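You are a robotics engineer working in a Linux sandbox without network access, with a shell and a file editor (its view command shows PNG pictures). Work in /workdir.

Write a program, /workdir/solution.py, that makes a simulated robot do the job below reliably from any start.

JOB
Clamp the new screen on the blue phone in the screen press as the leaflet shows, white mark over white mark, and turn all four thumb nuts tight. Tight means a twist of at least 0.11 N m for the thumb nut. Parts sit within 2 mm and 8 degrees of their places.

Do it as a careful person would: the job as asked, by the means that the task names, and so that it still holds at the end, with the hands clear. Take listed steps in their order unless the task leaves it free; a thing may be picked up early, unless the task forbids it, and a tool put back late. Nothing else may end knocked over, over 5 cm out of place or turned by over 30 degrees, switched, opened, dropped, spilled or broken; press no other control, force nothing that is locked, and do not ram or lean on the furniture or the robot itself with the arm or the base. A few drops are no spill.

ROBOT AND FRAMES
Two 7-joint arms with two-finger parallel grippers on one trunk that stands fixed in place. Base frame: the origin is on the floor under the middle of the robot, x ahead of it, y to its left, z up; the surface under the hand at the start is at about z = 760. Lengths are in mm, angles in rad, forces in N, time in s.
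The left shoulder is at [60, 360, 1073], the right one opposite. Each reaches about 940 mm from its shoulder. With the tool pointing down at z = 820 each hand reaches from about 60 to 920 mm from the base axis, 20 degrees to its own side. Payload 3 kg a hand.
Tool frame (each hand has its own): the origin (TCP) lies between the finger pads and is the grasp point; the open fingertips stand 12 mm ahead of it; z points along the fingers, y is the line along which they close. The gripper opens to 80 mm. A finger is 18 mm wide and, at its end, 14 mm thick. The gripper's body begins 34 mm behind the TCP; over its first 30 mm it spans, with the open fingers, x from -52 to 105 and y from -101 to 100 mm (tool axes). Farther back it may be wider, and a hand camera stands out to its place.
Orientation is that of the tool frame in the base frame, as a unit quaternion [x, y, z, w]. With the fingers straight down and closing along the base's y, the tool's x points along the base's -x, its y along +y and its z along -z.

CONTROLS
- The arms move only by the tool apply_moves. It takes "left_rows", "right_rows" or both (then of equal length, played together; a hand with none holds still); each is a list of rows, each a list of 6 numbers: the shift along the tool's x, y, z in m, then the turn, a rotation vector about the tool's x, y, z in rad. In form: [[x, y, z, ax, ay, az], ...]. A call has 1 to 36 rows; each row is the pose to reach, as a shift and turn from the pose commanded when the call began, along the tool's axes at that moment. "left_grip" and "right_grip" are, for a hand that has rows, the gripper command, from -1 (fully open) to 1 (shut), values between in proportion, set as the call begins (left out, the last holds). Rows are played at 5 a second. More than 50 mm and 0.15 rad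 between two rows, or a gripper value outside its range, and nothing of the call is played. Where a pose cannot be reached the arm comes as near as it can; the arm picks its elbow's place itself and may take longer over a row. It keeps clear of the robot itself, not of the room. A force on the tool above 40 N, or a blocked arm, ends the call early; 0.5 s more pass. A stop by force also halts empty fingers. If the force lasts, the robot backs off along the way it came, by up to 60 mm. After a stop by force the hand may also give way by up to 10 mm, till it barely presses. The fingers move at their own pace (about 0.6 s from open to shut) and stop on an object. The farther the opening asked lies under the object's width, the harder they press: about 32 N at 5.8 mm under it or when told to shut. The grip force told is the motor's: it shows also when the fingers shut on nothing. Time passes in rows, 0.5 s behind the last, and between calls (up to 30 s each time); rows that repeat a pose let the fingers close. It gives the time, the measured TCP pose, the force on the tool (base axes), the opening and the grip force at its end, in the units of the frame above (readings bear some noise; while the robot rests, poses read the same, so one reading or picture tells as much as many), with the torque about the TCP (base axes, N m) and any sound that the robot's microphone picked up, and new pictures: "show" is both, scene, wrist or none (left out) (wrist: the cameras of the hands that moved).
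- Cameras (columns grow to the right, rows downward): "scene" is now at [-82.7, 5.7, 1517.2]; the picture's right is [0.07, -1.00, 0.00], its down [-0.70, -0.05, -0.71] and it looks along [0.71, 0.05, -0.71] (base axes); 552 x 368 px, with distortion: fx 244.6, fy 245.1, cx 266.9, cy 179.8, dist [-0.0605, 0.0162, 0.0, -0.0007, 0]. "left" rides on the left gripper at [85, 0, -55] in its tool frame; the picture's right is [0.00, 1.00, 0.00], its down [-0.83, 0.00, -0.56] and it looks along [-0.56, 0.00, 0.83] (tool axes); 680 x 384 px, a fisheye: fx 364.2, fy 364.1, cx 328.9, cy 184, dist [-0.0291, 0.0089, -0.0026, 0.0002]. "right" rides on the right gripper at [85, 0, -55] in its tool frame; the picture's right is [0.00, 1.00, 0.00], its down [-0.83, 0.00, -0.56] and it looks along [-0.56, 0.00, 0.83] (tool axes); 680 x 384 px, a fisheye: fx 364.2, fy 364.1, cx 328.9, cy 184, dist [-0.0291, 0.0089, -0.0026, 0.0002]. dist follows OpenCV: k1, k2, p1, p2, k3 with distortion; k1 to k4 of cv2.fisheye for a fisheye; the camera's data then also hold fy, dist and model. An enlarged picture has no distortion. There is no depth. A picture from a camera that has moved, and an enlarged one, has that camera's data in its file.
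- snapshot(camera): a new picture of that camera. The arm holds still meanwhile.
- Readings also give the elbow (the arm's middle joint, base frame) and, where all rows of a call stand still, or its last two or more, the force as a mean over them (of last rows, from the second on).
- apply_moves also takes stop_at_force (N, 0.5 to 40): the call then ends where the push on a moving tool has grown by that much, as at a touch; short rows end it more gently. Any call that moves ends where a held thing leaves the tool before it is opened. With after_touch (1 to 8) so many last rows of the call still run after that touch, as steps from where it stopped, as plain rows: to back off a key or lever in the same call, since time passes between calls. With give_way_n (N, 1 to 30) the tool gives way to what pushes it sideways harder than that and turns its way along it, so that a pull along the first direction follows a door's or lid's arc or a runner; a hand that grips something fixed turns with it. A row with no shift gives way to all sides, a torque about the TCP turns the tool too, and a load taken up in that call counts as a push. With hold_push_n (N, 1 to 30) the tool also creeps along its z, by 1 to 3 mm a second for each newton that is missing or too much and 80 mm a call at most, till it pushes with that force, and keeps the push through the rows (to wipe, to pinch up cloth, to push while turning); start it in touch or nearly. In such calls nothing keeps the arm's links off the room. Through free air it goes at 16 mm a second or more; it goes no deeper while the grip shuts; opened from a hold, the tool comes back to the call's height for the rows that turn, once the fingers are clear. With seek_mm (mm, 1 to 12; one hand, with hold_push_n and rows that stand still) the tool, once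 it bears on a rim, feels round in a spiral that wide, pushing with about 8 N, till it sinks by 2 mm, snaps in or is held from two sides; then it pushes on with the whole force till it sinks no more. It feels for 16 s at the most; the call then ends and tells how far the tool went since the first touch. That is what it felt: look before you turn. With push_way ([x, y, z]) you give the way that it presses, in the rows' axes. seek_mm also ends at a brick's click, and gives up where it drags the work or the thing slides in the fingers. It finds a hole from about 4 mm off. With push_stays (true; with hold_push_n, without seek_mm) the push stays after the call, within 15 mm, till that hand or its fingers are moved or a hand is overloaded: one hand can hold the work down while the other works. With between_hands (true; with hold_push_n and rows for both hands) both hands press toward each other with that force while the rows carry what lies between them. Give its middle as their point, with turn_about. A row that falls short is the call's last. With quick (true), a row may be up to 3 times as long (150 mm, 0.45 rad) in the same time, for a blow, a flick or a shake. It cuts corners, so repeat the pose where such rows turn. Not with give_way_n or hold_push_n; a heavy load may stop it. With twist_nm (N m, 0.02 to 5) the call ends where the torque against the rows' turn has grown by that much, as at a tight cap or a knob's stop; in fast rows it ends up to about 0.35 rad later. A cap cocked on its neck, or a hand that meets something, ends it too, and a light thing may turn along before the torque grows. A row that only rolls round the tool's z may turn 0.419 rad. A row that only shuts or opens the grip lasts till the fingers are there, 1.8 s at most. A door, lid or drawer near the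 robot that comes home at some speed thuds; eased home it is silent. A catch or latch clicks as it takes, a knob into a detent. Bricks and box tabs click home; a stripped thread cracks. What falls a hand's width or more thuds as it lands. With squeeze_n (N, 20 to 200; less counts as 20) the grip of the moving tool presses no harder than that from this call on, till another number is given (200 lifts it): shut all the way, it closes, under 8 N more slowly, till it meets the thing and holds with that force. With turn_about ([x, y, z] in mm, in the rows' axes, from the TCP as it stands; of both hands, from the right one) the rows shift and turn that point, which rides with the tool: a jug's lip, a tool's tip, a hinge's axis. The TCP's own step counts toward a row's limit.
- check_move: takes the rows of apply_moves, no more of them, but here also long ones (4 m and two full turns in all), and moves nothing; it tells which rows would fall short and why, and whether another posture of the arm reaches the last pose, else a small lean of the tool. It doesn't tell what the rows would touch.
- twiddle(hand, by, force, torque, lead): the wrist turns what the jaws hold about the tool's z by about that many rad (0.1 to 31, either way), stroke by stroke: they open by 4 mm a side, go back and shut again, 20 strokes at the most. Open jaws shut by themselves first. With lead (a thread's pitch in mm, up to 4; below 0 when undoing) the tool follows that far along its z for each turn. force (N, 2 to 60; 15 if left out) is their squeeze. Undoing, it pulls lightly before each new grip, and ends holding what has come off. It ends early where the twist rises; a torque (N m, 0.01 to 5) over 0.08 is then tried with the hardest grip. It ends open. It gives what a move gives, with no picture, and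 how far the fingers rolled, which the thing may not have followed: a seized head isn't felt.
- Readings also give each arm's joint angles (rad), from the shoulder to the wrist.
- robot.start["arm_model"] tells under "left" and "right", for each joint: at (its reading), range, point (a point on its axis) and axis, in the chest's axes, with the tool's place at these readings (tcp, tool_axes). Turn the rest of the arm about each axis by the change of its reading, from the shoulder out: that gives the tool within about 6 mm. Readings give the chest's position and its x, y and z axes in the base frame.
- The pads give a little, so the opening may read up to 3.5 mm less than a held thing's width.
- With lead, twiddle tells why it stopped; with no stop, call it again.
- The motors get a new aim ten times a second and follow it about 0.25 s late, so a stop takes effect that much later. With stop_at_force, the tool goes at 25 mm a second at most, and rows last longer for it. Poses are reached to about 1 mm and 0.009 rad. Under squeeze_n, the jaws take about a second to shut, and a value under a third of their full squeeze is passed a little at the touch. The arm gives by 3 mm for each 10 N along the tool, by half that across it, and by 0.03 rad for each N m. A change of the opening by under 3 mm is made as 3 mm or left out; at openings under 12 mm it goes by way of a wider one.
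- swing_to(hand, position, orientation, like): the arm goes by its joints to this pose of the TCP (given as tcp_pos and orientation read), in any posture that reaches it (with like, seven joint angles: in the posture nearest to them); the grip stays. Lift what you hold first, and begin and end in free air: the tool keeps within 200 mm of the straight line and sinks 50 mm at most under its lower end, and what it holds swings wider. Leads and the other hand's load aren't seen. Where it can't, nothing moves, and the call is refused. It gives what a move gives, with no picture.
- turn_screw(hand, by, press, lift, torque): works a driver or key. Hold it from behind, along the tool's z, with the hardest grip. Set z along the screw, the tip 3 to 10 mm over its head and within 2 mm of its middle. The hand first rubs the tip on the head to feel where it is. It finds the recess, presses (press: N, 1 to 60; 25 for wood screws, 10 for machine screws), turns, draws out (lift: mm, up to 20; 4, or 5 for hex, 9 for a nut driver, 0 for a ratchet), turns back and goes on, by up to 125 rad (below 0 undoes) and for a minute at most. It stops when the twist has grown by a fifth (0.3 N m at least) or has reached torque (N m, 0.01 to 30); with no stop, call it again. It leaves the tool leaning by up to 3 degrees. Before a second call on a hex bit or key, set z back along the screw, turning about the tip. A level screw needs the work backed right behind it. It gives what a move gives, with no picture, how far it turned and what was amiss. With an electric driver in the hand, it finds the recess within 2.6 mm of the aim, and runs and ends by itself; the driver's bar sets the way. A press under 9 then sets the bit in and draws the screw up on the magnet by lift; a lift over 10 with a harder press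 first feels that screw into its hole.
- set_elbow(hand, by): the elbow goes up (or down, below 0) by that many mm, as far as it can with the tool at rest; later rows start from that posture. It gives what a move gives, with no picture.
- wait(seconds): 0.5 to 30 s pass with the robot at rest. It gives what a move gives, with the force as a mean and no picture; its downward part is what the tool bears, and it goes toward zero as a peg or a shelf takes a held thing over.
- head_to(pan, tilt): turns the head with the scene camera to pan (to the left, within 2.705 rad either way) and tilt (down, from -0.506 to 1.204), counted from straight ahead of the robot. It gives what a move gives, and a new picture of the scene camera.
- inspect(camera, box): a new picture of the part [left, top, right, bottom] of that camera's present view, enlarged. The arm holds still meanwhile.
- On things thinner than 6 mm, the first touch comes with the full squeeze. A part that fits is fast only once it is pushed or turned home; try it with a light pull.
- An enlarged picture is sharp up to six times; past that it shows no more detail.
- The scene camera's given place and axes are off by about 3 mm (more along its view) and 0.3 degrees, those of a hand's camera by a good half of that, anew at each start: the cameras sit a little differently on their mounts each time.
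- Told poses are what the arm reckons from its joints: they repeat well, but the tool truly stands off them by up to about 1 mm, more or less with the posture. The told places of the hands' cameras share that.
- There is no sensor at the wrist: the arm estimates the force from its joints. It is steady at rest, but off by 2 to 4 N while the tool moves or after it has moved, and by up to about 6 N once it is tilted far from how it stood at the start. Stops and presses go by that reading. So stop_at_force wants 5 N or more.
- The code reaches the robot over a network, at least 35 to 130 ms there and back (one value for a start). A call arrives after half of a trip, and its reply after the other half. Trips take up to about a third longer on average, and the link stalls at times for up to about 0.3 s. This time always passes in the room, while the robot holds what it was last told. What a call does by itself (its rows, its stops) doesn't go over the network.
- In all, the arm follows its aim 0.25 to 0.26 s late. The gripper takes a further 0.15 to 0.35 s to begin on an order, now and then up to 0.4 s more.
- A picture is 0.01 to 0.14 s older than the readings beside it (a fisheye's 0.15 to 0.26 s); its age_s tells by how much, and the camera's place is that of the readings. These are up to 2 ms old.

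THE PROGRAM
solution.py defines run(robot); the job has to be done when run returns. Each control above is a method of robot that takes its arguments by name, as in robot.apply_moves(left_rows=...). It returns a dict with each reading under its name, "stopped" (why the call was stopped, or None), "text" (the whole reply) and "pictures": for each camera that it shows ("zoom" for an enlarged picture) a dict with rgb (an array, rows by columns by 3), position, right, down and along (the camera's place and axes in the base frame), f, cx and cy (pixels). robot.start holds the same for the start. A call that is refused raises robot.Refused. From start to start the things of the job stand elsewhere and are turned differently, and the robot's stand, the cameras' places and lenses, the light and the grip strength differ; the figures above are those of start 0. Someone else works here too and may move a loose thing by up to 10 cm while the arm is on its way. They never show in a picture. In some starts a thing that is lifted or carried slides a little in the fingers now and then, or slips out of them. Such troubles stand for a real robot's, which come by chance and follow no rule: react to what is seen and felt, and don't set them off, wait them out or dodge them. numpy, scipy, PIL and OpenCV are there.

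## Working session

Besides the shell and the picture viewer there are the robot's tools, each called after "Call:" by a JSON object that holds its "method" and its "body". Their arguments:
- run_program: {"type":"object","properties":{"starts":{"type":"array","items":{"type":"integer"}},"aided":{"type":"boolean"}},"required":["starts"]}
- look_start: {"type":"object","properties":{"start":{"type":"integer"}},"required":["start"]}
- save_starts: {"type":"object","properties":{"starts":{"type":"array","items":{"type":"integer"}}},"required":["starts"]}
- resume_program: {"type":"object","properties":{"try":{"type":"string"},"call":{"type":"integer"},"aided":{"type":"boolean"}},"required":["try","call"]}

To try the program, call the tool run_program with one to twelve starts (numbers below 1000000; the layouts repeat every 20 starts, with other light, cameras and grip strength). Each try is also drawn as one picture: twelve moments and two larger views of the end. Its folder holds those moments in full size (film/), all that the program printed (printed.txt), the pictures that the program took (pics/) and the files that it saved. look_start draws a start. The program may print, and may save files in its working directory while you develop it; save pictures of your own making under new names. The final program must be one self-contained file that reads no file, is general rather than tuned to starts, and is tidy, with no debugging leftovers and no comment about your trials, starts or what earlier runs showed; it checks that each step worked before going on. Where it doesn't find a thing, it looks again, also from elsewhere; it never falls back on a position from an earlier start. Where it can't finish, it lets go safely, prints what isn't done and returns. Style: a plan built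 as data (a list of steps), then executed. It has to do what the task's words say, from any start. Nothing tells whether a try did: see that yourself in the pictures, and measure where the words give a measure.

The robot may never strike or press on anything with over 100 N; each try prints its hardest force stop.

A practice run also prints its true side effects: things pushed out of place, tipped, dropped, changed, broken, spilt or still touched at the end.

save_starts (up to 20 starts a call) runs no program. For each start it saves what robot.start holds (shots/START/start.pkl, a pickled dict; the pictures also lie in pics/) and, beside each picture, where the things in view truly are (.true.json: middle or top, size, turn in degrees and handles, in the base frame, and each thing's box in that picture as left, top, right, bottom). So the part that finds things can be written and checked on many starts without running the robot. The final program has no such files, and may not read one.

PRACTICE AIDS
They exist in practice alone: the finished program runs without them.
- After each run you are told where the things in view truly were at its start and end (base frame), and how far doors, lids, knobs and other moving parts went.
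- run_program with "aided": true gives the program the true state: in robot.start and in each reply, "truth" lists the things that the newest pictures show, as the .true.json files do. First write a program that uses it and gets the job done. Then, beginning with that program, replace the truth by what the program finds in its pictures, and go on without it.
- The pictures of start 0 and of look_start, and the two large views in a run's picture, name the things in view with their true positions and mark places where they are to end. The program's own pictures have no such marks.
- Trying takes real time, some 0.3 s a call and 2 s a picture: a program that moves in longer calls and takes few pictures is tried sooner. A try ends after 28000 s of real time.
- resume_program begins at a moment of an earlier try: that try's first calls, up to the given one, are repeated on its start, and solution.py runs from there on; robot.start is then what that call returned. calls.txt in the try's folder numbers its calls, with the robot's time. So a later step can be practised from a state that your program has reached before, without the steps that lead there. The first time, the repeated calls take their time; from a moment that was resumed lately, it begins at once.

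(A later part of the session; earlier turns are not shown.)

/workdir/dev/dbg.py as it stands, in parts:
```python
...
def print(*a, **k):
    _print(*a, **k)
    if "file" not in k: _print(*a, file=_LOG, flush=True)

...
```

Call:
{"method": "run_program", "body": {"starts": [50,51,52,53,54,55,56,57,58,59,60,61]}}

```text
start 50: the program ran to its end; ended at 4379 s after 2671 calls; force stops 0; side effects: none; picture: runs/039_start50/film.png
truly, at the start (base frame, mm): bed pad middle [541.0, 135.0, 775.0], turned -90.0 degrees; screenless phone middle [455.0, 135.0, 771.0], turned -90.0 degrees; new screen middle [369.0, 135.0, 775.0], turned -90.0 degrees; cushion pad middle [541.0, -255.0, 775.0], turned -90.0 degrees; press plate middle [332.0, -279.0, 770.0], turned -99.0 degrees; clamp bar middle [450.0, 283.0, 769.0], turned -56.0 degrees; clamp bar middle [577.0, -387.0, 771.0], turned -143.0 degrees; thick washer middle [323.0, -70.0, 769.0], turned -111.0 degrees; thick washer middle [386.0, -38.0, 769.0], turned 13.0 degrees; thick washer middle [409.0, -216.0, 769.0], turned 136.0 degrees; thick washer middle [472.0, -403.0, 763.0], turned 162.0 degrees; thumb nut middle [410.0, 21.0, 773.0], turned -90.0 degrees; thumb nut middle [422.0, -259.0, 773.0], turned 144.0 degrees; thumb nut middle [410.0, -87.0, 773.0], turned -90.0 degrees; thumb nut middle [312.0, 1.0, 769.0], turned -73.0 degrees; leaflet middle [695.0, -20.0, 893.0], turned -90.0 degrees
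truly, at the end (base frame, mm): bed pad middle [521.0, -60.0, 784.0], turned -91.0 degrees; screenless phone middle [521.0, -59.0, 790.0], turned -91.0 degrees; new screen middle [521.0, -57.0, 795.0], turned -91.0 degrees; cushion pad middle [522.0, -59.0, 799.0], turned -91.0 degrees; press plate middle [522.0, -59.0, 806.0], turned -91.0 degrees; clamp bar middle [522.0, -19.0, 815.0], turned -90.0 degrees; clamp bar middle [520.0, -99.0, 815.0], turned -91.0 degrees; thick washer middle [567.0, -21.0, 823.0], turned -113.0 degrees; thick washer middle [478.0, -99.0, 823.0], turned 37.0 degrees; thick washer middle [563.0, -101.0, 822.0], turned 127.0 degrees; thick washer middle [479.0, -19.0, 823.0], turned 158.0 degrees; thumb nut middle [479.0, -18.0, 833.0], turned -18.0 degrees; thumb nut middle [565.0, -20.0, 833.0], turned 177.0 degrees; thumb nut middle [564.0, -100.0, 832.0], turned 165.0 degrees; thumb nut middle [478.0, -98.0, 833.0], turned -69.0 degrees; picture frame strut middle [525.0, -726.0, 798.0], turned to 0.0 degrees (shut -88.0, open 0.0)
truly, parts that move: picture frame strut turns from -88 (shut) to 0 (open) degrees: 0 at the start, 0 to 0 on the way, 0 at the end
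Setback: the thumb nuts do not get tight.
The screen is clamped and all four nuts are tight.

start 51: the program ran to its end; ended at 2761 s after 1672 calls; force stops 0; side effects: none; picture: runs/039_start51/film.png
truly, at the start (base frame, mm): bed pad middle [641.0, 185.0, 775.0], turned -90.0 degrees; screenless phone middle [555.0, 185.0, 771.0], turned -90.0 degrees; new screen middle [469.0, 185.0, 775.0], turned -90.0 degrees; cushion pad middle [641.0, -205.0, 775.0], turned -90.0 degrees; press plate middle [555.0, -205.0, 770.0], turned -90.0 degrees; clamp bar middle [575.0, 292.0, 771.0], turned -90.0 degrees; clamp bar middle [497.0, -324.0, 771.0], turned -84.0 degrees; thick washer middle [433.0, -190.0, 769.0], turned 139.0 degrees; thick washer middle [576.0, 331.0, 763.0], turned -81.0 degrees; thick washer middle [447.0, -141.0, 769.0], turned 118.0 degrees; thick washer middle [429.0, 74.0, 769.0], turned -64.0 degrees; thumb nut middle [464.0, -14.0, 773.0], turned -62.0 degrees; thumb nut middle [469.0, 304.0, 773.0], turned 55.0 degrees; thumb nut middle [408.0, -24.0, 768.0], turned -109.0 degrees; thumb nut middle [414.0, -237.0, 770.0], turned -60.0 degrees; leaflet middle [795.0, 30.0, 893.0], turned -90.0 degrees
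truly, at the end (base frame, mm): bed pad middle [614.0, -8.0, 784.0], turned -91.0 degrees; screenless phone middle [614.0, -8.0, 790.0], turned -91.0 degrees; new screen middle [616.0, -8.0, 795.0], turned -92.0 degrees; cushion pad middle [615.0, -9.0, 800.0], turned -91.0 degrees; press plate middle [615.0, -9.0, 806.0], turned -90.0 degrees; clamp bar middle [614.0, 32.0, 815.0], turned -91.0 degrees; clamp bar middle [615.0, -49.0, 815.0], turned -91.0 degrees; thick washer middle [657.0, -49.0, 823.0], turned -52.0 degrees; thick washer middle [572.0, -49.0, 823.0], turned 19.0 degrees; thick washer middle [572.0, 33.0, 823.0], turned -54.0 degrees; thick washer middle [657.0, 31.0, 823.0], turned -173.0 degrees; thumb nut middle [657.0, -49.0, 833.0], turned -52.0 degrees; thumb nut middle [572.0, 32.0, 833.0], turned 67.0 degrees; thumb nut middle [571.0, -48.0, 833.0], turned -121.0 degrees; thumb nut middle [658.0, 31.0, 833.0], turned 123.0 degrees; picture frame strut middle [625.0, -676.0, 798.0], turned to 0.0 degrees (shut -88.0, open 0.0)
truly, parts that move: picture frame strut turns from -88 (shut) to 0 (open) degrees: 0 at the start, 0 to 0 on the way, 0 at the end
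Setback: the clamp bar is not where it was.
The screen is clamped and all four nuts are tight.

start 52: the program ran to its end; ended at 4432 s after 3208 calls; force stops 0; side effects: none; picture: runs/039_start52/film.png
truly, at the start (base frame, mm): bed pad middle [641.0, 235.0, 775.0], turned -90.0 degrees; screenless phone middle [555.0, 235.0, 771.0], turned -90.0 degrees; new screen middle [469.0, 235.0, 775.0], turned -90.0 degrees; cushion pad middle [641.0, -155.0, 775.0], turned -90.0 degrees; press plate middle [482.0, -150.0, 770.0], turned -158.0 degrees; clamp bar middle [575.0, 342.0, 771.0], turned -90.0 degrees; clamp bar middle [659.0, -267.0, 771.0], turned 99.0 degrees; thick washer middle [434.0, 92.0, 769.0], turned 150.0 degrees; thick washer middle [453.0, 17.0, 769.0], turned -111.0 degrees; thick washer middle [559.0, -275.0, 769.0], turned -170.0 degrees; thick washer middle [482.0, -278.0, 769.0], turned -102.0 degrees; thumb nut middle [410.0, 236.0, 768.0], turned 74.0 degrees; thumb nut middle [510.0, 67.0, 773.0], turned -90.0 degrees; thumb nut middle [460.0, 136.0, 773.0], turned -84.0 degrees; thumb nut middle [412.0, -50.0, 770.0], turned 47.0 degrees; leaflet middle [795.0, 80.0, 893.0], turned -90.0 degrees
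truly, at the end (base frame, mm): bed pad middle [623.0, 38.0, 784.0], turned -91.0 degrees; screenless phone middle [623.0, 38.0, 790.0], turned -91.0 degrees; new screen middle [622.0, 38.0, 795.0], turned -92.0 degrees; cushion pad middle [623.0, 37.0, 800.0], turned -91.0 degrees; press plate middle [623.0, 37.0, 806.0], turned -91.0 degrees; clamp bar middle [623.0, 77.0, 815.0], turned -91.0 degrees; clamp bar middle [621.0, -3.0, 815.0], turned 88.0 degrees; thick washer middle [666.0, 76.0, 823.0], turned -69.0 degrees; thick washer middle [580.0, -3.0, 823.0], turned -111.0 degrees; thick washer middle [580.0, 78.0, 823.0], turned -24.0 degrees; thick washer middle [666.0, -4.0, 823.0], turned -107.0 degrees; thumb nut middle [579.0, -2.0, 833.0], turned 121.0 degrees; thumb nut middle [581.0, 78.0, 833.0], turned -91.0 degrees; thumb nut middle [665.0, -4.0, 833.0], turned -83.0 degrees; thumb nut middle [667.0, 76.0, 833.0], turned 28.0 degrees; picture frame strut middle [625.0, -626.0, 798.0], turned to 0.0 degrees (shut -88.0, open 0.0)
truly, parts that move: picture frame strut turns from -88 (shut) to 0 (open) degrees: 0 at the start, 0 to 0 on the way, 0 at the end
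Setback: a thumb nut could not be turned: it turns too hard, or the strokes slip, at about 0.23 N m.
Setback: the thumb nuts do not get tight.
Setback: the thumb nuts do not get tight.
The screen is clamped and all four nuts are tight.

start 53: the program ran to its end; ended at 3894 s after 2636 calls; force stops 0; side effects: none; picture: runs/039_start53/film.png
truly, at the start (base frame, mm): bed pad middle [591.0, 135.0, 775.0], turned -90.0 degrees; screenless phone middle [505.0, 135.0, 771.0], turned -90.0 degrees; new screen middle [419.0, 135.0, 775.0], turned -90.0 degrees; cushion pad middle [591.0, -255.0, 775.0], turned -90.0 degrees; press plate middle [397.0, -237.0, 770.0], turned 99.0 degrees; clamp bar middle [507.0, 245.0, 771.0], turned -98.0 degrees; clamp bar middle [596.0, -391.0, 771.0], turned -3.0 degrees; thick washer middle [416.0, 248.0, 769.0], turned -162.0 degrees; thick washer middle [430.0, 35.0, 769.0], turned 18.0 degrees; thick washer middle [483.0, 14.0, 769.0], turned -112.0 degrees; thick washer middle [647.0, -274.0, 766.0], turned 1.0 degrees; thumb nut middle [472.0, -238.0, 773.0], turned -170.0 degrees; thumb nut middle [496.0, -325.0, 773.0], turned -6.0 degrees; thumb nut middle [521.0, -249.0, 773.0], turned -154.0 degrees; thumb nut middle [411.0, -368.0, 773.0], turned -141.0 degrees; job board middle [505.0, -60.0, 766.0], turned -90.0 degrees
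truly, at the end (base frame, mm): bed pad middle [567.0, -60.0, 784.0], turned -90.0 degrees; screenless phone middle [567.0, -59.0, 790.0], turned -91.0 degrees; new screen middle [566.0, -59.0, 795.0], turned -90.0 degrees; cushion pad middle [566.0, -59.0, 799.0], turned -90.0 degrees; press plate middle [567.0, -59.0, 806.0], turned 89.0 degrees; clamp bar middle [567.0, -20.0, 815.0], turned -91.0 degrees; clamp bar middle [567.0, -100.0, 815.0], turned -90.0 degrees; thick washer middle [611.0, -20.0, 823.0], turned -160.0 degrees; thick washer middle [524.0, -100.0, 823.0], turned 21.0 degrees; thick washer middle [609.0, -99.0, 823.0], turned -107.0 degrees; thick washer middle [524.0, -18.0, 823.0], turned 0.0 degrees; thumb nut middle [523.0, -99.0, 833.0], turned 172.0 degrees; thumb nut middle [609.0, -100.0, 833.0], turned -9.0 degrees; thumb nut middle [524.0, -19.0, 833.0], turned -143.0 degrees; thumb nut middle [610.0, -20.0, 833.0], turned -150.0 degrees; picture frame strut middle [575.0, -726.0, 798.0], turned to 0.0 degrees (shut -88.0, open 0.0)
truly, parts that move: picture frame strut turns from -88 (shut) to 0 (open) degrees: 0 at the start, 0 to 0 on the way, 0 at the end
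Setback: the thumb nuts do not get tight.
The screen is clamped and all four nuts are tight.

start 54: the program ran to its end; ended at 1714 s after 738 calls; force stops 0; side effects: none; picture: runs/039_start54/film.png
truly, at the start (base frame, mm): bed pad middle [691.0, 185.0, 775.0], turned -90.0 degrees; screenless phone middle [605.0, 185.0, 771.0], turned -90.0 degrees; new screen middle [519.0, 185.0, 775.0], turned -90.0 degrees; cushion pad middle [691.0, -205.0, 775.0], turned -90.0 degrees; press plate middle [605.0, -205.0, 770.0], turned -90.0 degrees; clamp bar middle [620.0, 331.0, 769.0], turned 100.0 degrees; clamp bar middle [660.0, -318.0, 771.0], turned -110.0 degrees; thick washer middle [464.0, -157.0, 766.0], turned 28.0 degrees; thick washer middle [513.0, -229.0, 769.0], turned 51.0 degrees; thick washer middle [526.0, -320.0, 769.0], turned -24.0 degrees; thick washer middle [517.0, -157.0, 769.0], turned -178.0 degrees; thumb nut middle [560.0, 71.0, 773.0], turned -90.0 degrees; thumb nut middle [517.0, 6.0, 773.0], turned -149.0 degrees; thumb nut middle [463.0, 70.0, 770.0], turned -157.0 degrees; thumb nut middle [570.0, -14.0, 773.0], turned 150.0 degrees; job board middle [605.0, -10.0, 766.0], turned -90.0 degrees
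truly, at the end (base frame, mm): bed pad middle [667.0, -10.0, 784.0], turned -90.0 degrees; screenless phone middle [666.0, -10.0, 790.0], turned -90.0 degrees; new screen middle [666.0, -10.0, 795.0], turned -90.0 degrees; cushion pad middle [667.0, -10.0, 799.0], turned -90.0 degrees; press plate middle [667.0, -10.0, 806.0], turned -90.0 degrees; clamp bar middle [668.0, 29.0, 815.0], turned 90.0 degrees; clamp bar middle [667.0, -51.0, 815.0], turned -90.0 degrees; thick washer middle [710.0, 29.0, 823.0], turned -68.0 degrees; thick washer middle [709.0, -51.0, 823.0], turned 50.0 degrees; thick washer middle [624.0, -50.0, 823.0], turned -54.0 degrees; thick washer middle [625.0, 30.0, 822.0], turned -177.0 degrees; thumb nut middle [624.0, 30.0, 832.0], turned 90.0 degrees; thumb nut middle [624.0, -50.0, 833.0], turned -150.0 degrees; thumb nut middle [710.0, 30.0, 833.0], turned -142.0 degrees; thumb nut middle [710.0, -50.0, 833.0], turned 158.0 degrees
truly, parts that move: picture frame strut turns from -88 (shut) to 0 (open) degrees: 0 at the start, 0 to 0 on the way, 0 at the end
The screen is clamped and all four nuts are tight.

start 55: the program ran to its end; ended at 1920 s after 1130 calls; force stops 0; side effects: none; picture: runs/039_start55/film.png
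truly, at the start (base frame, mm): bed pad middle [641.0, 335.0, 775.0], turned -90.0 degrees; screenless phone middle [555.0, 335.0, 771.0], turned -90.0 degrees; new screen middle [469.0, 335.0, 775.0], turned -90.0 degrees; cushion pad middle [641.0, -55.0, 775.0], turned -90.0 degrees; press plate middle [555.0, -55.0, 770.0], turned -90.0 degrees; clamp bar middle [626.0, 472.0, 771.0], turned -147.0 degrees; clamp bar middle [530.0, -167.0, 771.0], turned 93.0 degrees; thick washer middle [417.0, 190.0, 767.0], turned -52.0 degrees; thick washer middle [496.0, 439.0, 769.0], turned -100.0 degrees; thick washer middle [513.0, 48.0, 769.0], turned 61.0 degrees; thick washer middle [452.0, -28.0, 769.0], turned -153.0 degrees; thumb nut middle [434.0, 58.0, 773.0], turned -84.0 degrees; thumb nut middle [497.0, 207.0, 773.0], turned -54.0 degrees; thumb nut middle [449.0, 115.0, 773.0], turned -130.0 degrees; thumb nut middle [447.0, -119.0, 773.0], turned -29.0 degrees; job board middle [555.0, 140.0, 766.0], turned -90.0 degrees
truly, at the end (base frame, mm): bed pad middle [614.0, 140.0, 784.0], turned -90.0 degrees; screenless phone middle [613.0, 140.0, 790.0], turned -89.0 degrees; new screen middle [612.0, 140.0, 795.0], turned -89.0 degrees; cushion pad middle [613.0, 140.0, 799.0], turned -90.0 degrees; press plate middle [613.0, 139.0, 806.0], turned -90.0 degrees; clamp bar middle [613.0, 99.0, 815.0], turned -90.0 degrees; clamp bar middle [613.0, 180.0, 815.0], turned 90.0 degrees; thick washer middle [656.0, 180.0, 823.0], turned -47.0 degrees; thick washer middle [569.0, 99.0, 823.0], turned -107.0 degrees; thick washer middle [657.0, 100.0, 823.0], turned -121.0 degrees; thick washer middle [570.0, 180.0, 823.0], turned -146.0 degrees; thumb nut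 middle [657.0, 100.0, 833.0], turned -82.0 degrees; thumb nut middle [571.0, 99.0, 833.0], turned -60.0 degrees; thumb nut middle [656.0, 180.0, 833.0], turned -128.0 degrees; thumb nut middle [570.0, 179.0, 833.0], turned -30.0 degrees; picture frame strut middle [625.0, -526.0, 798.0], turned to 0.0 degrees (shut -88.0, open 0.0)
truly, parts that move: picture frame strut turns from -88 (shut) to 0 (open) degrees: 0 at the start, 0 to 0 on the way, 0 at the end
The screen is clamped and all four nuts are tight.

start 56: the program ran to its end; ended at 650 s after 378 calls; force stops 0; side effects: none; picture: runs/039_start56/film.png
truly, at the start (base frame, mm): bed pad middle [691.0, 285.0, 775.0], turned -90.0 degrees; screenless phone middle [605.0, 285.0, 771.0], turned -90.0 degrees; new screen middle [519.0, 285.0, 775.0], turned -90.0 degrees; cushion pad middle [691.0, -105.0, 775.0], turned -90.0 degrees; press plate middle [605.0, -105.0, 770.0], turned -90.0 degrees; clamp bar middle [691.0, 414.0, 771.0], turned 73.0 degrees; clamp bar middle [526.0, -217.0, 771.0], turned 170.0 degrees; thick washer middle [576.0, 70.0, 769.0], turned 11.0 degrees; thick washer middle [467.0, 17.0, 768.0], turned 2.0 degrees; thick washer middle [542.0, 164.0, 769.0], turned 162.0 degrees; thick washer middle [722.0, -252.0, 763.0], turned -79.0 degrees; thumb nut middle [522.0, -99.0, 773.0], turned -126.0 degrees; thumb nut middle [462.0, 124.0, 768.0], turned -15.0 degrees; thumb nut middle [520.0, -32.0, 773.0], turned -86.0 degrees; thumb nut middle [560.0, 9.0, 773.0], turned -90.0 degrees; job board middle [605.0, 90.0, 766.0], turned -90.0 degrees
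truly, at the end (base frame, mm): bed pad middle [693.0, 289.0, 775.0], turned -90.0 degrees; screenless phone middle [605.0, 285.0, 771.0], turned -90.0 degrees; new screen middle [519.0, 285.0, 775.0], turned -90.0 degrees; cushion pad middle [691.0, -105.0, 775.0], turned -90.0 degrees; press plate middle [605.0, -105.0, 770.0], turned -90.0 degrees; clamp bar middle [691.0, 413.0, 771.0], turned 73.0 degrees; clamp bar middle [526.0, -217.0, 771.0], turned 170.0 degrees; thick washer middle [576.0, 70.0, 769.0], turned 11.0 degrees; thick washer middle [468.0, 18.0, 769.0], turned 0.0 degrees; thick washer middle [542.0, 164.0, 769.0], turned 162.0 degrees; thick washer middle [722.0, -252.0, 763.0], turned -79.0 degrees; thumb nut middle [522.0, -99.0, 773.0], turned -126.0 degrees; thumb nut middle [463.0, 123.0, 768.0], turned -23.0 degrees; thumb nut middle [520.0, -32.0, 773.0], turned -86.0 degrees; thumb nut middle [560.0, 9.0, 773.0], turned -90.0 degrees; picture frame strut middle [675.0, -576.0, 798.0], turned to 0.0 degrees (shut -88.0, open 0.0)
truly, parts that move: picture frame strut turns from -88 (shut) to 0 (open) degrees: 0 at the start, 0 to 0 on the way, 0 at the end
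Setback: no red bed pad can be grasped.
Setback: no red bed pad can be grasped.
Setback: no red bed pad can be grasped.
Setback: no red bed pad can be grasped.
Setback: no red bed pad can be grasped.
Not done: lay the bed pad, and the 32 steps after it.

start 57: the program ran to its end; ended at 1765 s after 809 calls; force stops 0; side effects: none; picture: runs/039_start57/film.png
truly, at the start (base frame, mm): bed pad middle [641.0, 185.0, 775.0], turned -90.0 degrees; screenless phone middle [555.0, 185.0, 771.0], turned -90.0 degrees; new screen middle [469.0, 185.0, 775.0], turned -90.0 degrees; cushion pad middle [641.0, -205.0, 775.0], turned -90.0 degrees; press plate middle [555.0, -205.0, 770.0], turned -90.0 degrees; clamp bar middle [661.0, 293.0, 771.0], turned -103.0 degrees; clamp bar middle [443.0, -161.0, 771.0], turned 55.0 degrees; thick washer middle [549.0, 301.0, 769.0], turned 143.0 degrees; thick washer middle [471.0, -270.0, 769.0], turned -18.0 degrees; thick washer middle [532.0, 82.0, 769.0], turned -59.0 degrees; thick washer middle [433.0, -238.0, 769.0], turned 81.0 degrees; thumb nut middle [411.0, 139.0, 768.0], turned 47.0 degrees; thumb nut middle [463.0, -89.0, 773.0], turned -122.0 degrees; thumb nut middle [578.0, -327.0, 773.0], turned 34.0 degrees; thumb nut middle [408.0, -38.0, 768.0], turned -164.0 degrees; leaflet middle [795.0, 30.0, 893.0], turned -90.0 degrees
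truly, at the end (base frame, mm): bed pad middle [616.0, -10.0, 784.0], turned -90.0 degrees; screenless phone middle [616.0, -10.0, 790.0], turned -90.0 degrees; new screen middle [616.0, -10.0, 795.0], turned -90.0 degrees; cushion pad middle [616.0, -10.0, 799.0], turned -90.0 degrees; press plate middle [616.0, -10.0, 806.0], turned -90.0 degrees; clamp bar middle [616.0, 29.0, 815.0], turned -90.0 degrees; clamp bar middle [616.0, -51.0, 815.0], turned 90.0 degrees; thick washer middle [659.0, 29.0, 823.0], turned 32.0 degrees; thick washer middle [573.0, 29.0, 822.0], turned -3.0 degrees; thick washer middle [573.0, -51.0, 823.0], turned -67.0 degrees; thick washer middle [658.0, -50.0, 823.0], turned 81.0 degrees; thumb nut middle [573.0, 30.0, 832.0], turned -116.0 degrees; thumb nut middle [573.0, -50.0, 833.0], turned -112.0 degrees; thumb nut middle [659.0, -50.0, 833.0], turned 22.0 degrees; thumb nut middle [659.0, 30.0, 833.0], turned -141.0 degrees; picture frame strut middle [625.0, -676.0, 798.0], turned to 0.0 degrees (shut -88.0, open 0.0)
truly, parts that move: picture frame strut turns from -88 (shut) to 0 (open) degrees: 0 at the start, 0 to 0 on the way, 0 at the end
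Setback: the right arm was stopped: stopped in row 2 (right hand): the held thing left the tool; the commanded pose is now the measured one.
Setback: the press plate is not where it was.
Setback: the right arm was stopped: stopped in row 2 (right hand): the held thing left the tool; the commanded pose is now the measured one.
The screen is clamped and all four nuts are tight.

start 58: the program ran to its end; ended at 2874 s after 1800 calls; force stops 0; side effects: none; picture: runs/039_start58/film.png
truly, at the start (base frame, mm): bed pad middle [641.0, 285.0, 775.0], turned -90.0 degrees; screenless phone middle [555.0, 285.0, 771.0], turned -90.0 degrees; new screen middle [469.0, 285.0, 775.0], turned -90.0 degrees; cushion pad middle [641.0, -105.0, 775.0], turned -90.0 degrees; press plate middle [555.0, -105.0, 770.0], turned -90.0 degrees; clamp bar middle [488.0, 424.0, 771.0], turned 0.0 degrees; clamp bar middle [588.0, -239.0, 771.0], turned -137.0 degrees; thick washer middle [527.0, 185.0, 769.0], turned 173.0 degrees; thick washer middle [427.0, 158.0, 769.0], turned -58.0 degrees; thick washer middle [528.0, 76.0, 769.0], turned -96.0 degrees; thick washer middle [701.0, -207.0, 763.0], turned 127.0 degrees; thumb nut middle [408.0, -98.0, 768.0], turned -146.0 degrees; thumb nut middle [481.0, -168.0, 773.0], turned -151.0 degrees; thumb nut middle [473.0, -100.0, 773.0], turned 66.0 degrees; thumb nut middle [484.0, -9.0, 773.0], turned -155.0 degrees; leaflet middle [795.0, 130.0, 893.0], turned -90.0 degrees
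truly, at the end (base frame, mm): bed pad middle [615.0, 91.0, 784.0], turned -90.0 degrees; screenless phone middle [614.0, 90.0, 790.0], turned -90.0 degrees; new screen middle [613.0, 90.0, 795.0], turned -89.0 degrees; cushion pad middle [614.0, 90.0, 799.0], turned -90.0 degrees; press plate middle [615.0, 90.0, 806.0], turned -90.0 degrees; clamp bar middle [615.0, 50.0, 815.0], turned 90.0 degrees; clamp bar middle [615.0, 130.0, 815.0], turned -90.0 degrees; thick washer middle [572.0, 50.0, 823.0], turned 173.0 degrees; thick washer middle [658.0, 130.0, 823.0], turned -65.0 degrees; thick washer middle [657.0, 50.0, 823.0], turned -98.0 degrees; thick washer middle [572.0, 130.0, 823.0], turned 126.0 degrees; thumb nut middle [572.0, 50.0, 833.0], turned -141.0 degrees; thumb nut middle [572.0, 130.0, 833.0], turned -158.0 degrees; thumb nut middle [658.0, 50.0, 833.0], turned 60.0 degrees; thumb nut middle [658.0, 130.0, 833.0], turned -141.0 degrees; picture frame strut middle [625.0, -576.0, 798.0], turned to 0.0 degrees (shut -88.0, open 0.0)
truly, parts that move: picture frame strut turns from -88 (shut) to 0 (open) degrees: 0 at the start, 0 to 0 on the way, 0 at the end
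Setback: the left arm was stopped: stopped in row 2 (left hand): the held thing left the tool; the commanded pose is now the measured one.
Setback: a thumb nut could not be turned: it turns too hard, or the strokes slip, at about 0.24 N m.
Setback: a thumb nut could not be turned: it turns too hard, or the strokes slip, at about 0.24 N m.
The screen is clamped and all four nuts are tight.

start 59: the program ran to its end; ended at 813 s after 396 calls; force stops 0; side effects: none; picture: runs/039_start59/film.png
truly, at the start (base frame, mm): bed pad middle [691.0, 235.0, 775.0], turned -90.0 degrees; screenless phone middle [605.0, 235.0, 771.0], turned -90.0 degrees; new screen middle [519.0, 235.0, 775.0], turned -90.0 degrees; cushion pad middle [691.0, -155.0, 775.0], turned -90.0 degrees; press plate middle [605.0, -155.0, 770.0], turned -90.0 degrees; clamp bar middle [649.0, 353.0, 771.0], turned -89.0 degrees; clamp bar middle [689.0, -302.0, 770.0], turned 8.0 degrees; thick washer middle [537.0, -82.0, 769.0], turned 155.0 degrees; thick washer middle [467.0, 266.0, 768.0], turned 89.0 degrees; thick washer middle [503.0, 106.0, 769.0], turned 107.0 degrees; thick washer middle [458.0, -111.0, 763.0], turned -168.0 degrees; thumb nut middle [473.0, -70.0, 773.0], turned -149.0 degrees; thumb nut middle [538.0, -182.0, 773.0], turned 10.0 degrees; thumb nut middle [519.0, -282.0, 773.0], turned 52.0 degrees; thumb nut middle [564.0, 4.0, 773.0], turned 71.0 degrees; leaflet middle [845.0, 80.0, 893.0], turned -90.0 degrees
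truly, at the end (base frame, mm): bed pad middle [667.0, 40.0, 784.0], turned -90.0 degrees; screenless phone middle [667.0, 41.0, 792.0], turned -90.0 degrees; new screen middle [667.0, 41.0, 797.0], turned -90.0 degrees; cushion pad middle [667.0, 41.0, 801.0], turned -90.0 degrees; press plate middle [667.0, 41.0, 808.0], turned -90.0 degrees; clamp bar middle [649.0, 353.0, 771.0], turned -89.0 degrees; clamp bar middle [668.0, 0.0, 817.0], turned -90.0 degrees; thick washer middle [537.0, -82.0, 769.0], turned 155.0 degrees; thick washer middle [467.0, 266.0, 768.0], turned 89.0 degrees; thick washer middle [503.0, 106.0, 769.0], turned 107.0 degrees; thick washer middle [458.0, -111.0, 763.0], turned -168.0 degrees; thumb nut middle [473.0, -70.0, 773.0], turned -149.0 degrees; thumb nut middle [538.0, -182.0, 773.0], turned 10.0 degrees; thumb nut middle [519.0, -282.0, 773.0], turned 52.0 degrees; thumb nut middle [564.0, 4.0, 773.0], turned 71.0 degrees; picture frame strut middle [675.0, -626.0, 798.0], turned to 0.0 degrees (shut -88.0, open 0.0)
truly, parts that move: picture frame strut turns from -88 (shut) to 0 (open) degrees: 0 at the start, 0 to 0 on the way, 0 at the end
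Setback: the clamp bar is not where it was.
Setback: no clamp bar can be grasped.
Setback: the clamp bar is not where it was.
Setback: the clamp bar is not where it was.
Setback: no clamp bar can be grasped.
Setback: the clamp bar is not where it was.
Not done: lay the left bar, and the 26 steps after it.

start 60: the program did not end by itself; ended at 14620 s after 10739 calls; force stops 0; side effects: sp nut is still touched; picture: runs/039_start60/film.png
truly, at the start (base frame, mm): bed pad middle [741.0, 235.0, 775.0], turned -90.0 degrees; screenless phone middle [655.0, 235.0, 771.0], turned -90.0 degrees; new screen middle [569.0, 235.0, 775.0], turned -90.0 degrees; cushion pad middle [741.0, -155.0, 775.0], turned -90.0 degrees; press plate middle [655.0, -155.0, 770.0], turned -90.0 degrees; clamp bar middle [687.0, 375.0, 770.0], turned -84.0 degrees; clamp bar middle [714.0, -294.0, 771.0], turned -39.0 degrees; thick washer middle [529.0, -115.0, 769.0], turned -17.0 degrees; thick washer middle [606.0, -9.0, 769.0], turned 14.0 degrees; thick washer middle [581.0, -103.0, 769.0], turned 162.0 degrees; thick washer middle [524.0, 123.0, 769.0], turned -81.0 degrees; thumb nut middle [510.0, 232.0, 768.0], turned 8.0 degrees; thumb nut middle [510.0, 306.0, 768.0], turned -180.0 degrees; thumb nut middle [589.0, -165.0, 773.0], turned 59.0 degrees; thumb nut middle [533.0, -62.0, 773.0], turned 36.0 degrees; job board middle [655.0, 40.0, 766.0], turned -90.0 degrees
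truly, at the end (base frame, mm): bed pad middle [711.0, 38.0, 784.0], turned -94.0 degrees; screenless phone middle [710.0, 38.0, 790.0], turned -94.0 degrees; new screen middle [710.0, 37.0, 795.0], turned -95.0 degrees; cushion pad middle [710.0, 37.0, 799.0], turned -93.0 degrees; press plate middle [710.0, 37.0, 806.0], turned -94.0 degrees; clamp bar middle [714.0, 78.0, 815.0], turned -94.0 degrees; clamp bar middle [707.0, -2.0, 815.0], turned -95.0 degrees; thick washer middle [751.0, -4.0, 823.0], turned -55.0 degrees; thick washer middle [666.0, 1.0, 823.0], turned 16.0 degrees; thick washer middle [671.0, 81.0, 823.0], turned 139.0 degrees; thick washer middle [756.0, 75.0, 823.0], turned -97.0 degrees; thumb nut middle [665.0, 0.0, 833.0], turned -4.0 degrees; thumb nut middle [756.0, 75.0, 833.0], turned 176.0 degrees; thumb nut middle [670.0, 80.0, 833.0], turned 57.0 degrees; thumb nut middle [751.0, -5.0, 833.0], turned 43.0 degrees; screen press middle [710.0, 37.0, 801.0], turned -94.0 degrees
truly, parts that move: picture frame strut turns from -88 (shut) to 0 (open) degrees: 0 at the start, 0 to 0 on the way, 0 at the end
Setback: a thumb nut could not be turned: it turns too hard, or the strokes slip, at about 0.20 N m.
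Setback: the thumb nuts do not get tight.
Setback: the thumb nuts do not get tight.
Setback: the thumb nuts do not get tight.
Setback: the thumb nuts do not get tight.
Setback: the thumb nuts do not get tight.

start 61: the program ran to its end; ended at 5067 s after 3732 calls; force stops 0; side effects: none; picture: runs/039_start61/film.png
truly, at the start (base frame, mm): bed pad middle [641.0, 285.0, 775.0], turned -90.0 degrees; screenless phone middle [555.0, 285.0, 771.0], turned -90.0 degrees; new screen middle [469.0, 285.0, 775.0], turned -90.0 degrees; cushion pad middle [641.0, -105.0, 775.0], turned -90.0 degrees; press plate middle [485.0, -89.0, 770.0], turned 23.0 degrees; clamp bar middle [466.0, 409.0, 771.0], turned -129.0 degrees; clamp bar middle [486.0, -252.0, 769.0], turned 116.0 degrees; thick washer middle [429.0, 180.0, 769.0], turned -164.0 degrees; thick washer middle [437.0, 139.0, 769.0], turned 10.0 degrees; thick washer middle [536.0, 133.0, 769.0], turned 163.0 degrees; thick washer middle [532.0, 93.0, 769.0], turned -59.0 degrees; thumb nut middle [500.0, 4.0, 773.0], turned 137.0 degrees; thumb nut middle [485.0, 171.0, 773.0], turned 35.0 degrees; thumb nut middle [471.0, 54.0, 773.0], turned 144.0 degrees; thumb nut middle [409.0, 2.0, 768.0], turned -107.0 degrees; leaflet middle [795.0, 130.0, 893.0], turned -90.0 degrees
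truly, at the end (base frame, mm): bed pad middle [614.0, 89.0, 784.0], turned -90.0 degrees; screenless phone middle [613.0, 90.0, 790.0], turned -90.0 degrees; new screen middle [612.0, 90.0, 795.0], turned -89.0 degrees; cushion pad middle [613.0, 90.0, 799.0], turned -91.0 degrees; press plate middle [613.0, 89.0, 806.0], turned 89.0 degrees; clamp bar middle [614.0, 49.0, 815.0], turned -90.0 degrees; clamp bar middle [614.0, 129.0, 815.0], turned 90.0 degrees; thick washer middle [657.0, 129.0, 823.0], turned -164.0 degrees; thick washer middle [570.0, 49.0, 823.0], turned 9.0 degrees; thick washer middle [656.0, 49.0, 823.0], turned 157.0 degrees; thick washer middle [570.0, 129.0, 823.0], turned -68.0 degrees; thumb nut middle [571.0, 130.0, 833.0], turned 156.0 degrees; thumb nut middle [657.0, 129.0, 833.0], turned 30.0 degrees; thumb nut middle [656.0, 49.0, 833.0], turned 148.0 degrees; thumb nut middle [570.0, 50.0, 833.0], turned -120.0 degrees; picture frame strut middle [625.0, -576.0, 798.0], turned to 0.0 degrees (shut -88.0, open 0.0)
truly, parts that move: picture frame strut turns from -88 (shut) to 0 (open) degrees: 0 at the start, 0 to 0 on the way, 0 at the end
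Setback: the thumb nuts do not get tight.
The screen is clamped and all four nuts are tight.
```

```bash
cd /workdir && for s in 56 59; do echo "## $s"; grep -v "^  \(press\|load\|hover\)\|^       " runs/039_start$s/log.txt | grep -v "^scan.*False" | cut -c1-150 | tail -42 | head -30; grep -m3 -A0 "check_move.*fall" runs/039_start$s/replies.txt | cut -c1-400; done
```

```text
## 56
look1 red bed pad left 0.89 [691.12 291.95 773.27] h 90.1 t 0.4 #13
dragged [ 0. -8.] [ 0. -8.] [-2.   4.9  5.2] 
look1 red bed pad left 0.91 [691.39 291.51 773.22] h 90.1 t 0.3 #14
dragged [0. 8.] [0.23 5.67] [-0.7  1.1  5.2] 
look1 red bed pad left 0.91 [691.32 291.8  773.2 ] h 90.1 t 0.4 #15
dragged [ 0. -8.] [ 0. -8.] [-0.1  4.3  2.9] 
look1 red bed pad left 0.92 [691.43 291.54 773.3 ] h 90.1 t 0.3 #16
dragged [0. 8.] [0.19 3.45] [-2.6  1.3  5.8] 
look1 red bed pad left 0.91 [691.29 291.66 773.23] h 90.1 t 0.4 #17
dragged [0. 8.] [0.24 6.02] [1.  1.  1.7] 
look1 red bed pad left 0.9 [691.19 291.77 773.05] h 90.0 t 0.4 #18
dragged [0. 8.] [0. 8.] [-0.7 -5.   4.6] 
Setback: no red bed pad can be grasped.
survey 0.62 0.95 ['plate', 'd pad', 'n pad', 'phone', 'creen', 'p bar', 'p bar', 'b nut', 'b nut', 'b nut', 'b nut', 'asher', 'asher', 'asher', 'asher
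look1 red bed pad left 0.9 [691.26 293.04 773.06] h 90.1 t 0.4 #19
dragged [ 0. -8.] [ 0.47 -5.06] [-1.1  0.4  4.4] 
look1 red bed pad left 0.91 [691.49 292.13 773.14] h 90.1 t 0.3 #20
dragged [ 0. -8.] [ 0.43 -0.65] [-0.1  1.5  1.8] 
look1 red bed pad left 0.9 [691.92 291.81 773.33] h 90.1 t 0.4 #21
dragged [ 0. -8.] [ 0. -8.] [-0.8  5.   6.4] 
look1 red bed pad left 0.9 [692.03 290.99 773.04] h 90.1 t 0.4 #22
dragged [0. 8.] [0. 8.] [ 0.5 -4.   4.7] 
look1 red bed pad left 0.9 [692.12 291.88 773.31] h 90.1 t 0.3 #23
dragged [ 0. -8.] [ 0. -8.] [-2.4  3.6  3.4] 
look1 red bed pad left 0.9 [692.25 291.14 773.17] h 90.1 t 0.4 #24
dragged [0. 8.] [0. 8.] [ 0.5 -1.1  2.9] 
Setback: no red bed pad can be grasped.
survey 0.59 0.95 ['plate', 'd pad', 'n pad', 'phone', 'creen', 'p bar', 'p bar', 'b nut', 'b nut', 'b nut', 'b nut', 'asher', 'asher', 'asher', 'asher
look1 red bed pad left 0.89 [692.35 291.21 773.41] h 90.1 t 0.4 #25
dragged [0. 8.] [0. 8.] [ 2.6 -2.8  3.3] 
## 59
survey 0.78 0.73 ['b nut', 'b nut', 'b nut', 'b nut', 'asher', 'asher', 'asher', 'asher'] 
scan clamp bar 0.71 [700.24 131.01 811.04] h 76.0 t 37.9 True #40
look1 clamp bar left 0.72 [701.57 142.86 811.22] h 81.0 t 40.3 #43
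dragged [-11.31  11.31] [-11.31  11.31] [-1.1  0.1  1.5] 
look1 clamp bar left 0.69 [699.67 157.1  810.9 ] h 83.5 t 38.6 #44
dragged [5.66 5.66] [5.66 5.66] [-1.7 -1.3  1.2] 
look1 clamp bar left 0.71 [700.94 173.93 812.26] h 85.1 t 39.9 #45
dragged [8. 0.] [8. 0.] [-3.3 -3.   1.1] 
look1 clamp bar left 0.69 [705.28 175.53 814.08] h 90.7 t 21.9 #46
dragged [8. 0.] [8. 0.] [-3.2 -2.7 -1.3] 
look1 clamp bar left 0.72 [706.16 177.74 815.32] h 90.8 t 23.5 #47
dragged [8. 0.] [8. 0.] [-2.5 -2.3  0.9] 
Setback: no clamp bar can be grasped.
survey 0.79 0.73 ['b nut', 'b nut', 'b nut', 'b nut', 'asher', 'asher', 'asher', 'asher'] 
survey 0.8 0.74 ['b nut', 'b nut', 'b nut', 'b nut', 'asher', 'asher', 'asher', 'asher'] 
scan clamp bar 0.67 [640.88  48.73 771.18] h 78.8 t 29.2 True #49
look1 clamp bar left 0.39 [644.64  36.39 769.67] h 81.3 t 28.8 #53
look1 clamp bar left 0.2 [625.53  36.19 776.81] h 74.2 t 19.3 #54
Setback: the clamp bar is not where it was.
scan clamp bar 0.71 [708.3  163.21 795.36] h 78.9 t 33.3 True #55
look1 clamp bar left 0.55 [718.75 149.73 796.12] h 81.7 t 35.2 #62
Setback: the clamp bar is not where it was.
scan clamp bar 0.65 [719.4  127.07 790.03] h 84.7 t 38.8 True #63
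look1 clamp bar left 0.69 [717.68 136.78 790.73] h 87.0 t 39.2 #65
dragged [ 9.18 22.17] [ 9.18 22.17] [-3.1 -0.7  1.4] 
look1 clamp bar left 0.65 [717.26 159.47 792.03] h 89.0 t 39.9 #66
dragged [ 6.12 14.78] [ 6.12 14.78] [-3.9 -2.1  1.3] 
look1 clamp bar left 0.67 [715.3 158.3 794. ] h 91.0 t 39.5 #67
dragged [ 6.12 14.78] [ 6.12 14.78] [-3.9 -2.4  2.1] 
look1 clamp bar left 0.73 [714.26 177.83 795.15] h 90.4 t 39.2 #68
```

```bash
cd /workdir && cat > dev/tw.py <<'EOF'
import sys,re
run=sys.argv[1]; lim=int(sys.argv[2]) if len(sys.argv)>2 else 999
out=[];cur=None;on=False
for l in open(f'runs/{run}/log.txt'):
    if l.startswith('== 26'): on=True
    if not on: continue
    if l.startswith('=='):
        if 'run the' not in l: out.append(l.strip())
    elif l.startswith('nut'):
        m=re.match(r'nut \((.*?)\) \S+ \[\s*(\S+)\s+(\S+)\s+(\S+)\s*\] \[\s*(\S+)\s+(\S+)\s+(\S+)\s*\] (\S+)',l)
        if m[1]!=cur: out.append(f'{m[1]:9s}'); cur=m[1]
        out[-1]+=f' <{float(m[4]):.1f}@{float(m[7])%30:.0f}>'
    elif l.startswith('twiddle'):
        p=l.split(); out[-1]+=f' TW {p[1]}:{p[2]} {"-" if p[4]=="None" else "S" if "torque" in l else "X"}'
    elif l.startswith('  twist'):
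        p=l.split(); out[-1]+=f' {p[1]}{"R" if p[2]=="True" else "-"} {p[4]} w{p[6]}'
    elif l.startswith('  crept') and 'False' not in l: out[-1]+=' crept '+l.split()[1]
    elif l.startswith('Setback'): out.append(l.strip()); cur=None
print('\n'.join(out[:lim]))
EOF
python3 dev/tw.py 039_start54; python3 dev/tw.py 039_start55; python3 dev/tw.py 039_start60 40
```

```text
43, 40    <61.6@21> TW 5.0:5.027 -
-43, -40  <60.8@22> TW 5.0:5.027 -
43, -40   <61.3@6> TW 5.0:5.027 -
-43, 40   <61.5@6> TW 5.0:5.027 -
43, 40    <60.7@3> TW 10.7:4.835 S
-43, -40  <60.1@7> TW 10.7:4.381 S
43, -40   <60.4@16> TW 10.7:5.69 S
-43, 40   <60.7@18> TW 10.7:7.645 S
== 34 tighten the nuts crosswise call 578 clock 1486.4
43, 40    <60.2@9> 4.5R 0.35 w24.2 <60.1@8>
-43, -40  <59.4@1> 4.4R 0.39 w24.0 <59.4@29>
43, -40   <59.8@8> 51.7- 0.27 w24.5 <59.8@9>
-43, 40   <59.5@0> 4.7R 0.4 w24.0 <59.5@0>
43, 40    <60.3@9>
-43, -40  <59.4@30>
43, -40   <59.9@8>
-43, 40   <59.5@0>
== 35 try each nut once more call 657 clock 1602.2
43, 40    <60.2@9> 4.2R 0.34 w24.0 <60.1@8>
-43, -40  <59.4@29> 4.9R 0.27 w23.8 <59.4@30>
43, -40   <59.9@8> 4.8R 0.19 w24.8 <59.8@9>
-43, 40   <59.5@0> 4.9R 0.38 w23.8 <59.4@0>
43, 40    <60.1@9>
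-43, -40  <59.4@29>
43, -40   <59.9@8>
-43, 40   <59.6@0>
43, 40    <61.7@7> TW 5.0:5.027 -
-43, -40  <60.9@23> TW 5.0:5.027 -
43, -40   <61.4@22> TW 5.0:5.027 -
-43, 40   <61.2@14> TW 5.0:5.027 -
43, 40    <60.9@23> TW 10.7:7.47 S
-43, -40  <60.2@6> TW 10.7:3.386 S
43, -40   <60.7@3> TW 10.7:4.608 S
-43, 40   <60.3@21> TW 10.7:4.73 S
== 34 tighten the nuts crosswise call 566 clock 1296.8
43, 40    <60.2@1> 7.4R 0.04 w24.6 <60.1@22> 4.1R 0.35 w24.2 <60.2@21>
-43, -40  <59.6@8> 9.3R 0.23 w25.0 <59.6@29> 4.3R 0.28 w24.6 <59.6@29>
43, -40   <59.9@9> 5.7R 0.37 w23.4 <60.0@8>
-43, 40   <59.9@9> 51.6- 0.07 w24.6 <59.8@17> 5.6R 0.06 w24.2 <59.8@9> 6.3R 0.05 w23.4 <59.7@3> 10.6R 0.1 w23.4 <59.8@29>
43, 40    <60.3@21>
-43, -40  <59.6@20> crept -8.5 21.7R 0.07 w23.4 <59.5@20> 8.2R 0.09 w23.4 <59.6@17> 8.2R 0.09 w23.4 <59.5@14> 7.7R 0.12 w23.4 <59.5@13>
43, -40   <59.8@8>
-43, 40   <59.8@21> 5.5R 0.12 w25.0 <59.8@21> 4.5R 0.1 w25.0 <59.8@17> 13.9R 0.12 w24.6 <59.8@3> 5.3R 0.15 w23.8 <59.7@25>
43, 40    <60.2@21>
-43, -40  <59.5@12> 8.5R 0.07 w23.4 <59.5@10> 8.1R 0.21 w23.4 <59.5@8> 8.5R 0.12 w23.4 <59.5@4> 8.3R 0.13 w23.4 <59.5@1>
43, -40   <59.9@9>
-43, 40   <59.7@26> 6.5R 0.12 w23.4 <59.8@22> 9.1R 0.17 w23.4 <59.7@19> 10.7R 0.12 w23.4 <59.6@15> 8.7R 0.1 w23.4 <59.7@12>
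43, 40    <60.2@21>
-43, -40  <59.5@1> 9.6R 0.34 w23.4 <59.5@29> 8.1R 0.49 w23.8 <59.5@28>
43, -40   <60.0@10>
-43, 40   <59.6@12> 8.9R 0.09 w23.4 <59.7@8> 7.9R 0.1 w23.4 <59.6@6> 9.0R 0.12 w23.4 <59.6@3> 8.3R 0.09 w23.4 <59.6@0>
43, 40    <60.2@21>
-43, -40  <59.6@29>
43, -40   <59.9@8>
-43, 40   <59.6@0> 8.0R 0.36 w23.4 <59.6@29>
43, 40    <60.3@21>
-43, -40  <59.6@28>
43, -40   <60.0@9>
-43, 40   <59.6@29>
== 35 try each nut once more call 1053 clock 1837.7
43, 40    <60.2@21> 4.4R 0.36 w23.8 <60.2@21>
-43, -40  <59.5@29> 6.4R 0.4 w23.8 <59.5@29>
43, -40   <59.8@8> 8.5R 0.55 w23.8 <59.9@8>
-43, 40   <59.7@30> 9.1R 0.49 w23.8 <59.6@29>
43, 40    <60.2@21>
-43, -40  <59.5@30>
43, -40   <59.8@9>
-43, 40   <59.6@29>
43, 40    <61.6@0> TW 5.0:5.027 -
-43, -40  <61.4@18> TW 5.0:5.027 -
43, -40   <61.3@30> TW 5.0:5.027 -
-43, 40   <61.2@7> TW 5.0:5.027 -
43, 40    <60.8@24> TW 10.7:3.316 S
-43, -40  <60.7@28> TW 10.7:0.908 S
43, -40   <60.6@24> TW 10.7:3.752 X
Setback: a thumb nut could not be turned: it turns too hard, or the strokes slip, at about 0.20 N m.
43, -40   <59.8@22> TW 6.9:4.381 S
-43, 40   <60.6@12> TW 10.7:3.229 S
== 34 tighten the nuts crosswise call 624 clock 1354.9
43, 40    <60.1@24> 51.8- 0.22 w24.4 <60.1@30> 8.8R 0.17 w25.2 <60.1@0> 8.8R 0.14 w25.2 <60.1@0> 51.7- 0.09 w25.2 <60.0@0>
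-43, -40  <60.7@9> 30.8R 0.08 w23.5 <60.6@2> 51.3- 0.04 w23.5 <60.5@17> 51.7- 0.23 w23.7 <60.3@26> 9.1R 0.07 w23.7 <60.3@17>
43, -40   <59.9@27> 50.2R 0.18 w24.4 <59.8@8> 5.4R 0.23 w24.1 <59.8@8>
-43, 40   <60.3@18> 25.1R 0.06 w23.5 <60.0@27> 39.3R 0.06 w23.5 <60.0@23> 6.0R 0.01 w23.5 <59.9@22> 14.1R 0.1 w23.5 <59.9@15>
43, 40    <60.3@6> 51.6- -0.02 w23.5 <60.2@20> 25.6R 0.22 w24.1 <60.2@30> 5.4R 0.27 w23.9 <60.1@29>
-43, -40  <60.4@10> 51.5- 0.02 w23.7 <60.1@0> 7.9R 0.07 w23.7 <60.2@23> 10.8R 0.2 w23.7 <60.2@19> 51.4- 0.12 w23.7 <60.0@3>
43, -40   <59.8@9>
-43, 40   <60.0@17> 51.7- 0.01 w23.5 <59.9@14> 51.4- -0.05 w23.5 <59.8@24> 51.3- 0.04 w25.2 <59.7@1> 21.2R 0.17 w24.1 <59.7@30>
43, 40    <60.1@22> crept -7.1 51.5R 0.21 w23.9 <60.1@30> 5.6R 0.18 w23.9 <60.1@30>
-43, -40  <60.0@2> 39.7R 0.09 w23.5 <60.0@23> 6.0R 0.09 w23.7 <60.0@23> 51.0- 0.11 w25.0 <59.9@20> 51.5- 0.08 w24.8 <59.9@12>
43, -40   <60.0@16> crept 8.3 36.3R 0.03 w24.4 <60.0@8> 51.9- 0.04 w23.7 <59.8@17> 17.9R 0.16 w24.6 <59.8@8> 51.6- 0.14 w24.8 <59.8@9>
-43, 40   <59.8@26> 50.8R 0.24 w24.1 <59.7@1> 5.9R 0.22 w23.9 <59.7@30>
43, 40    <60.1@27> crept -2.6 52.6R 0.24 w24.1 <60.1@0> 5.5R 0.21 w24.1 <60.1@1>
-43, -40  <60.0@21> 11.5R 0.01 w23.7 <60.0@20> 7.3R 0.08 w23.7 <59.9@19> 10.0R 0.02 w23.7 <59.9@18> 6.6R 0.03 w23.7 <60.0@14>
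43, -40   <60.2@10> 19.5R -0.01 w23.5 <60.2@7> 51.6- -0.03 w23.5 <60.0@21> 51.8- 0.07 w23.7 <59.9@4> 31.0R 0.15 w23.7 <59.8@0>
-43, 40   <60.0@18> crept -11.8 28.3R 0.04 w23.5 <59.9@3> 6.7R 0.02 w23.5 <59.8@3> 24.8R 0.09 w23.5 <59.8@14> 8.9R 0.04 w23.7 <59.9@11>
43, 40    <60.3@1>
-43, -40  <60.1@7> 51.7- 0.02 w23.7 <60.0@10> 4.8R 0.08 w23.7 <60.0@8> 9.4R 0.04 w23.7 <60.0@2> 6.4R 0.09 w23.7 <59.9@4>
43, -40   <59.9@11> 31.2R 0.24 w23.7 <59.8@9> 6.3R 0.23 w23.7 <59.8@9>
-43, 40   <59.8@14> 25.2R 0.09 w23.5 <59.8@21> 30.4R 0.25 w23.9 <59.7@30> 8.4R 0.27 w24.1 <59.7@30>
43, 40    <60.3@1>
-43, -40  <59.9@2> 9.6R 0.07 w23.7 <59.9@30> 6.3R 0.1 w23.7 <59.9@29> 5.7R 0.06 w23.7 <59.9@30> 9.9R 0.09 w23.7 <59.9@26>
43, -40   <59.9@12> crept 3.0 5.4R 0.23 w23.7 <59.8@9> 5.8R 0.06 w23.7 <59.9@9> 6.4R 0.26 w23.7 <59.9@9>
-43, 40   <59.7@8> crept 8.9 12.4R 0.14 w25.0 <59.7@30> 6.9R 0.12 w25.0 <59.8@30> 51.9- 0.13 w25.0 <59.8@30> 51.6- 0.09 w25.2 <59.7@3>
43, 40    <60.3@2>
-43, -40  <59.9@25> 51.6- 0.08 w25.0 <59.8@23> 6.6R 0.06 w25.2 <59.8@21> 6.9R 0.05 w25.2 <59.8@20> 10.6R 0.07 w25.2 <59.8@18>
43, -40   <59.9@28> crept -11.3 33.4R -0.02 w23.5 <59.9@23> 28.3R 0.22 w24.1 <59.8@7> 6.7R 0.2 w24.4 <59.8@8>
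-43, 40   <59.7@25> 20.8R 0.1 w23.7 <59.8@7> 8.7R 0.04 w23.5 <59.8@3> 6.2R 0.02 w23.5 <59.7@2> 13.0R 0.15 w24.1 <59.8@0>
43, 40    <60.4@7> crept 6.4 51.5- 0.12 w23.5 <60.2@10> 44.5R 0.26 w24.1 <60.1@30> 5.7R 0.32 w24.1 <60.1@30>
```

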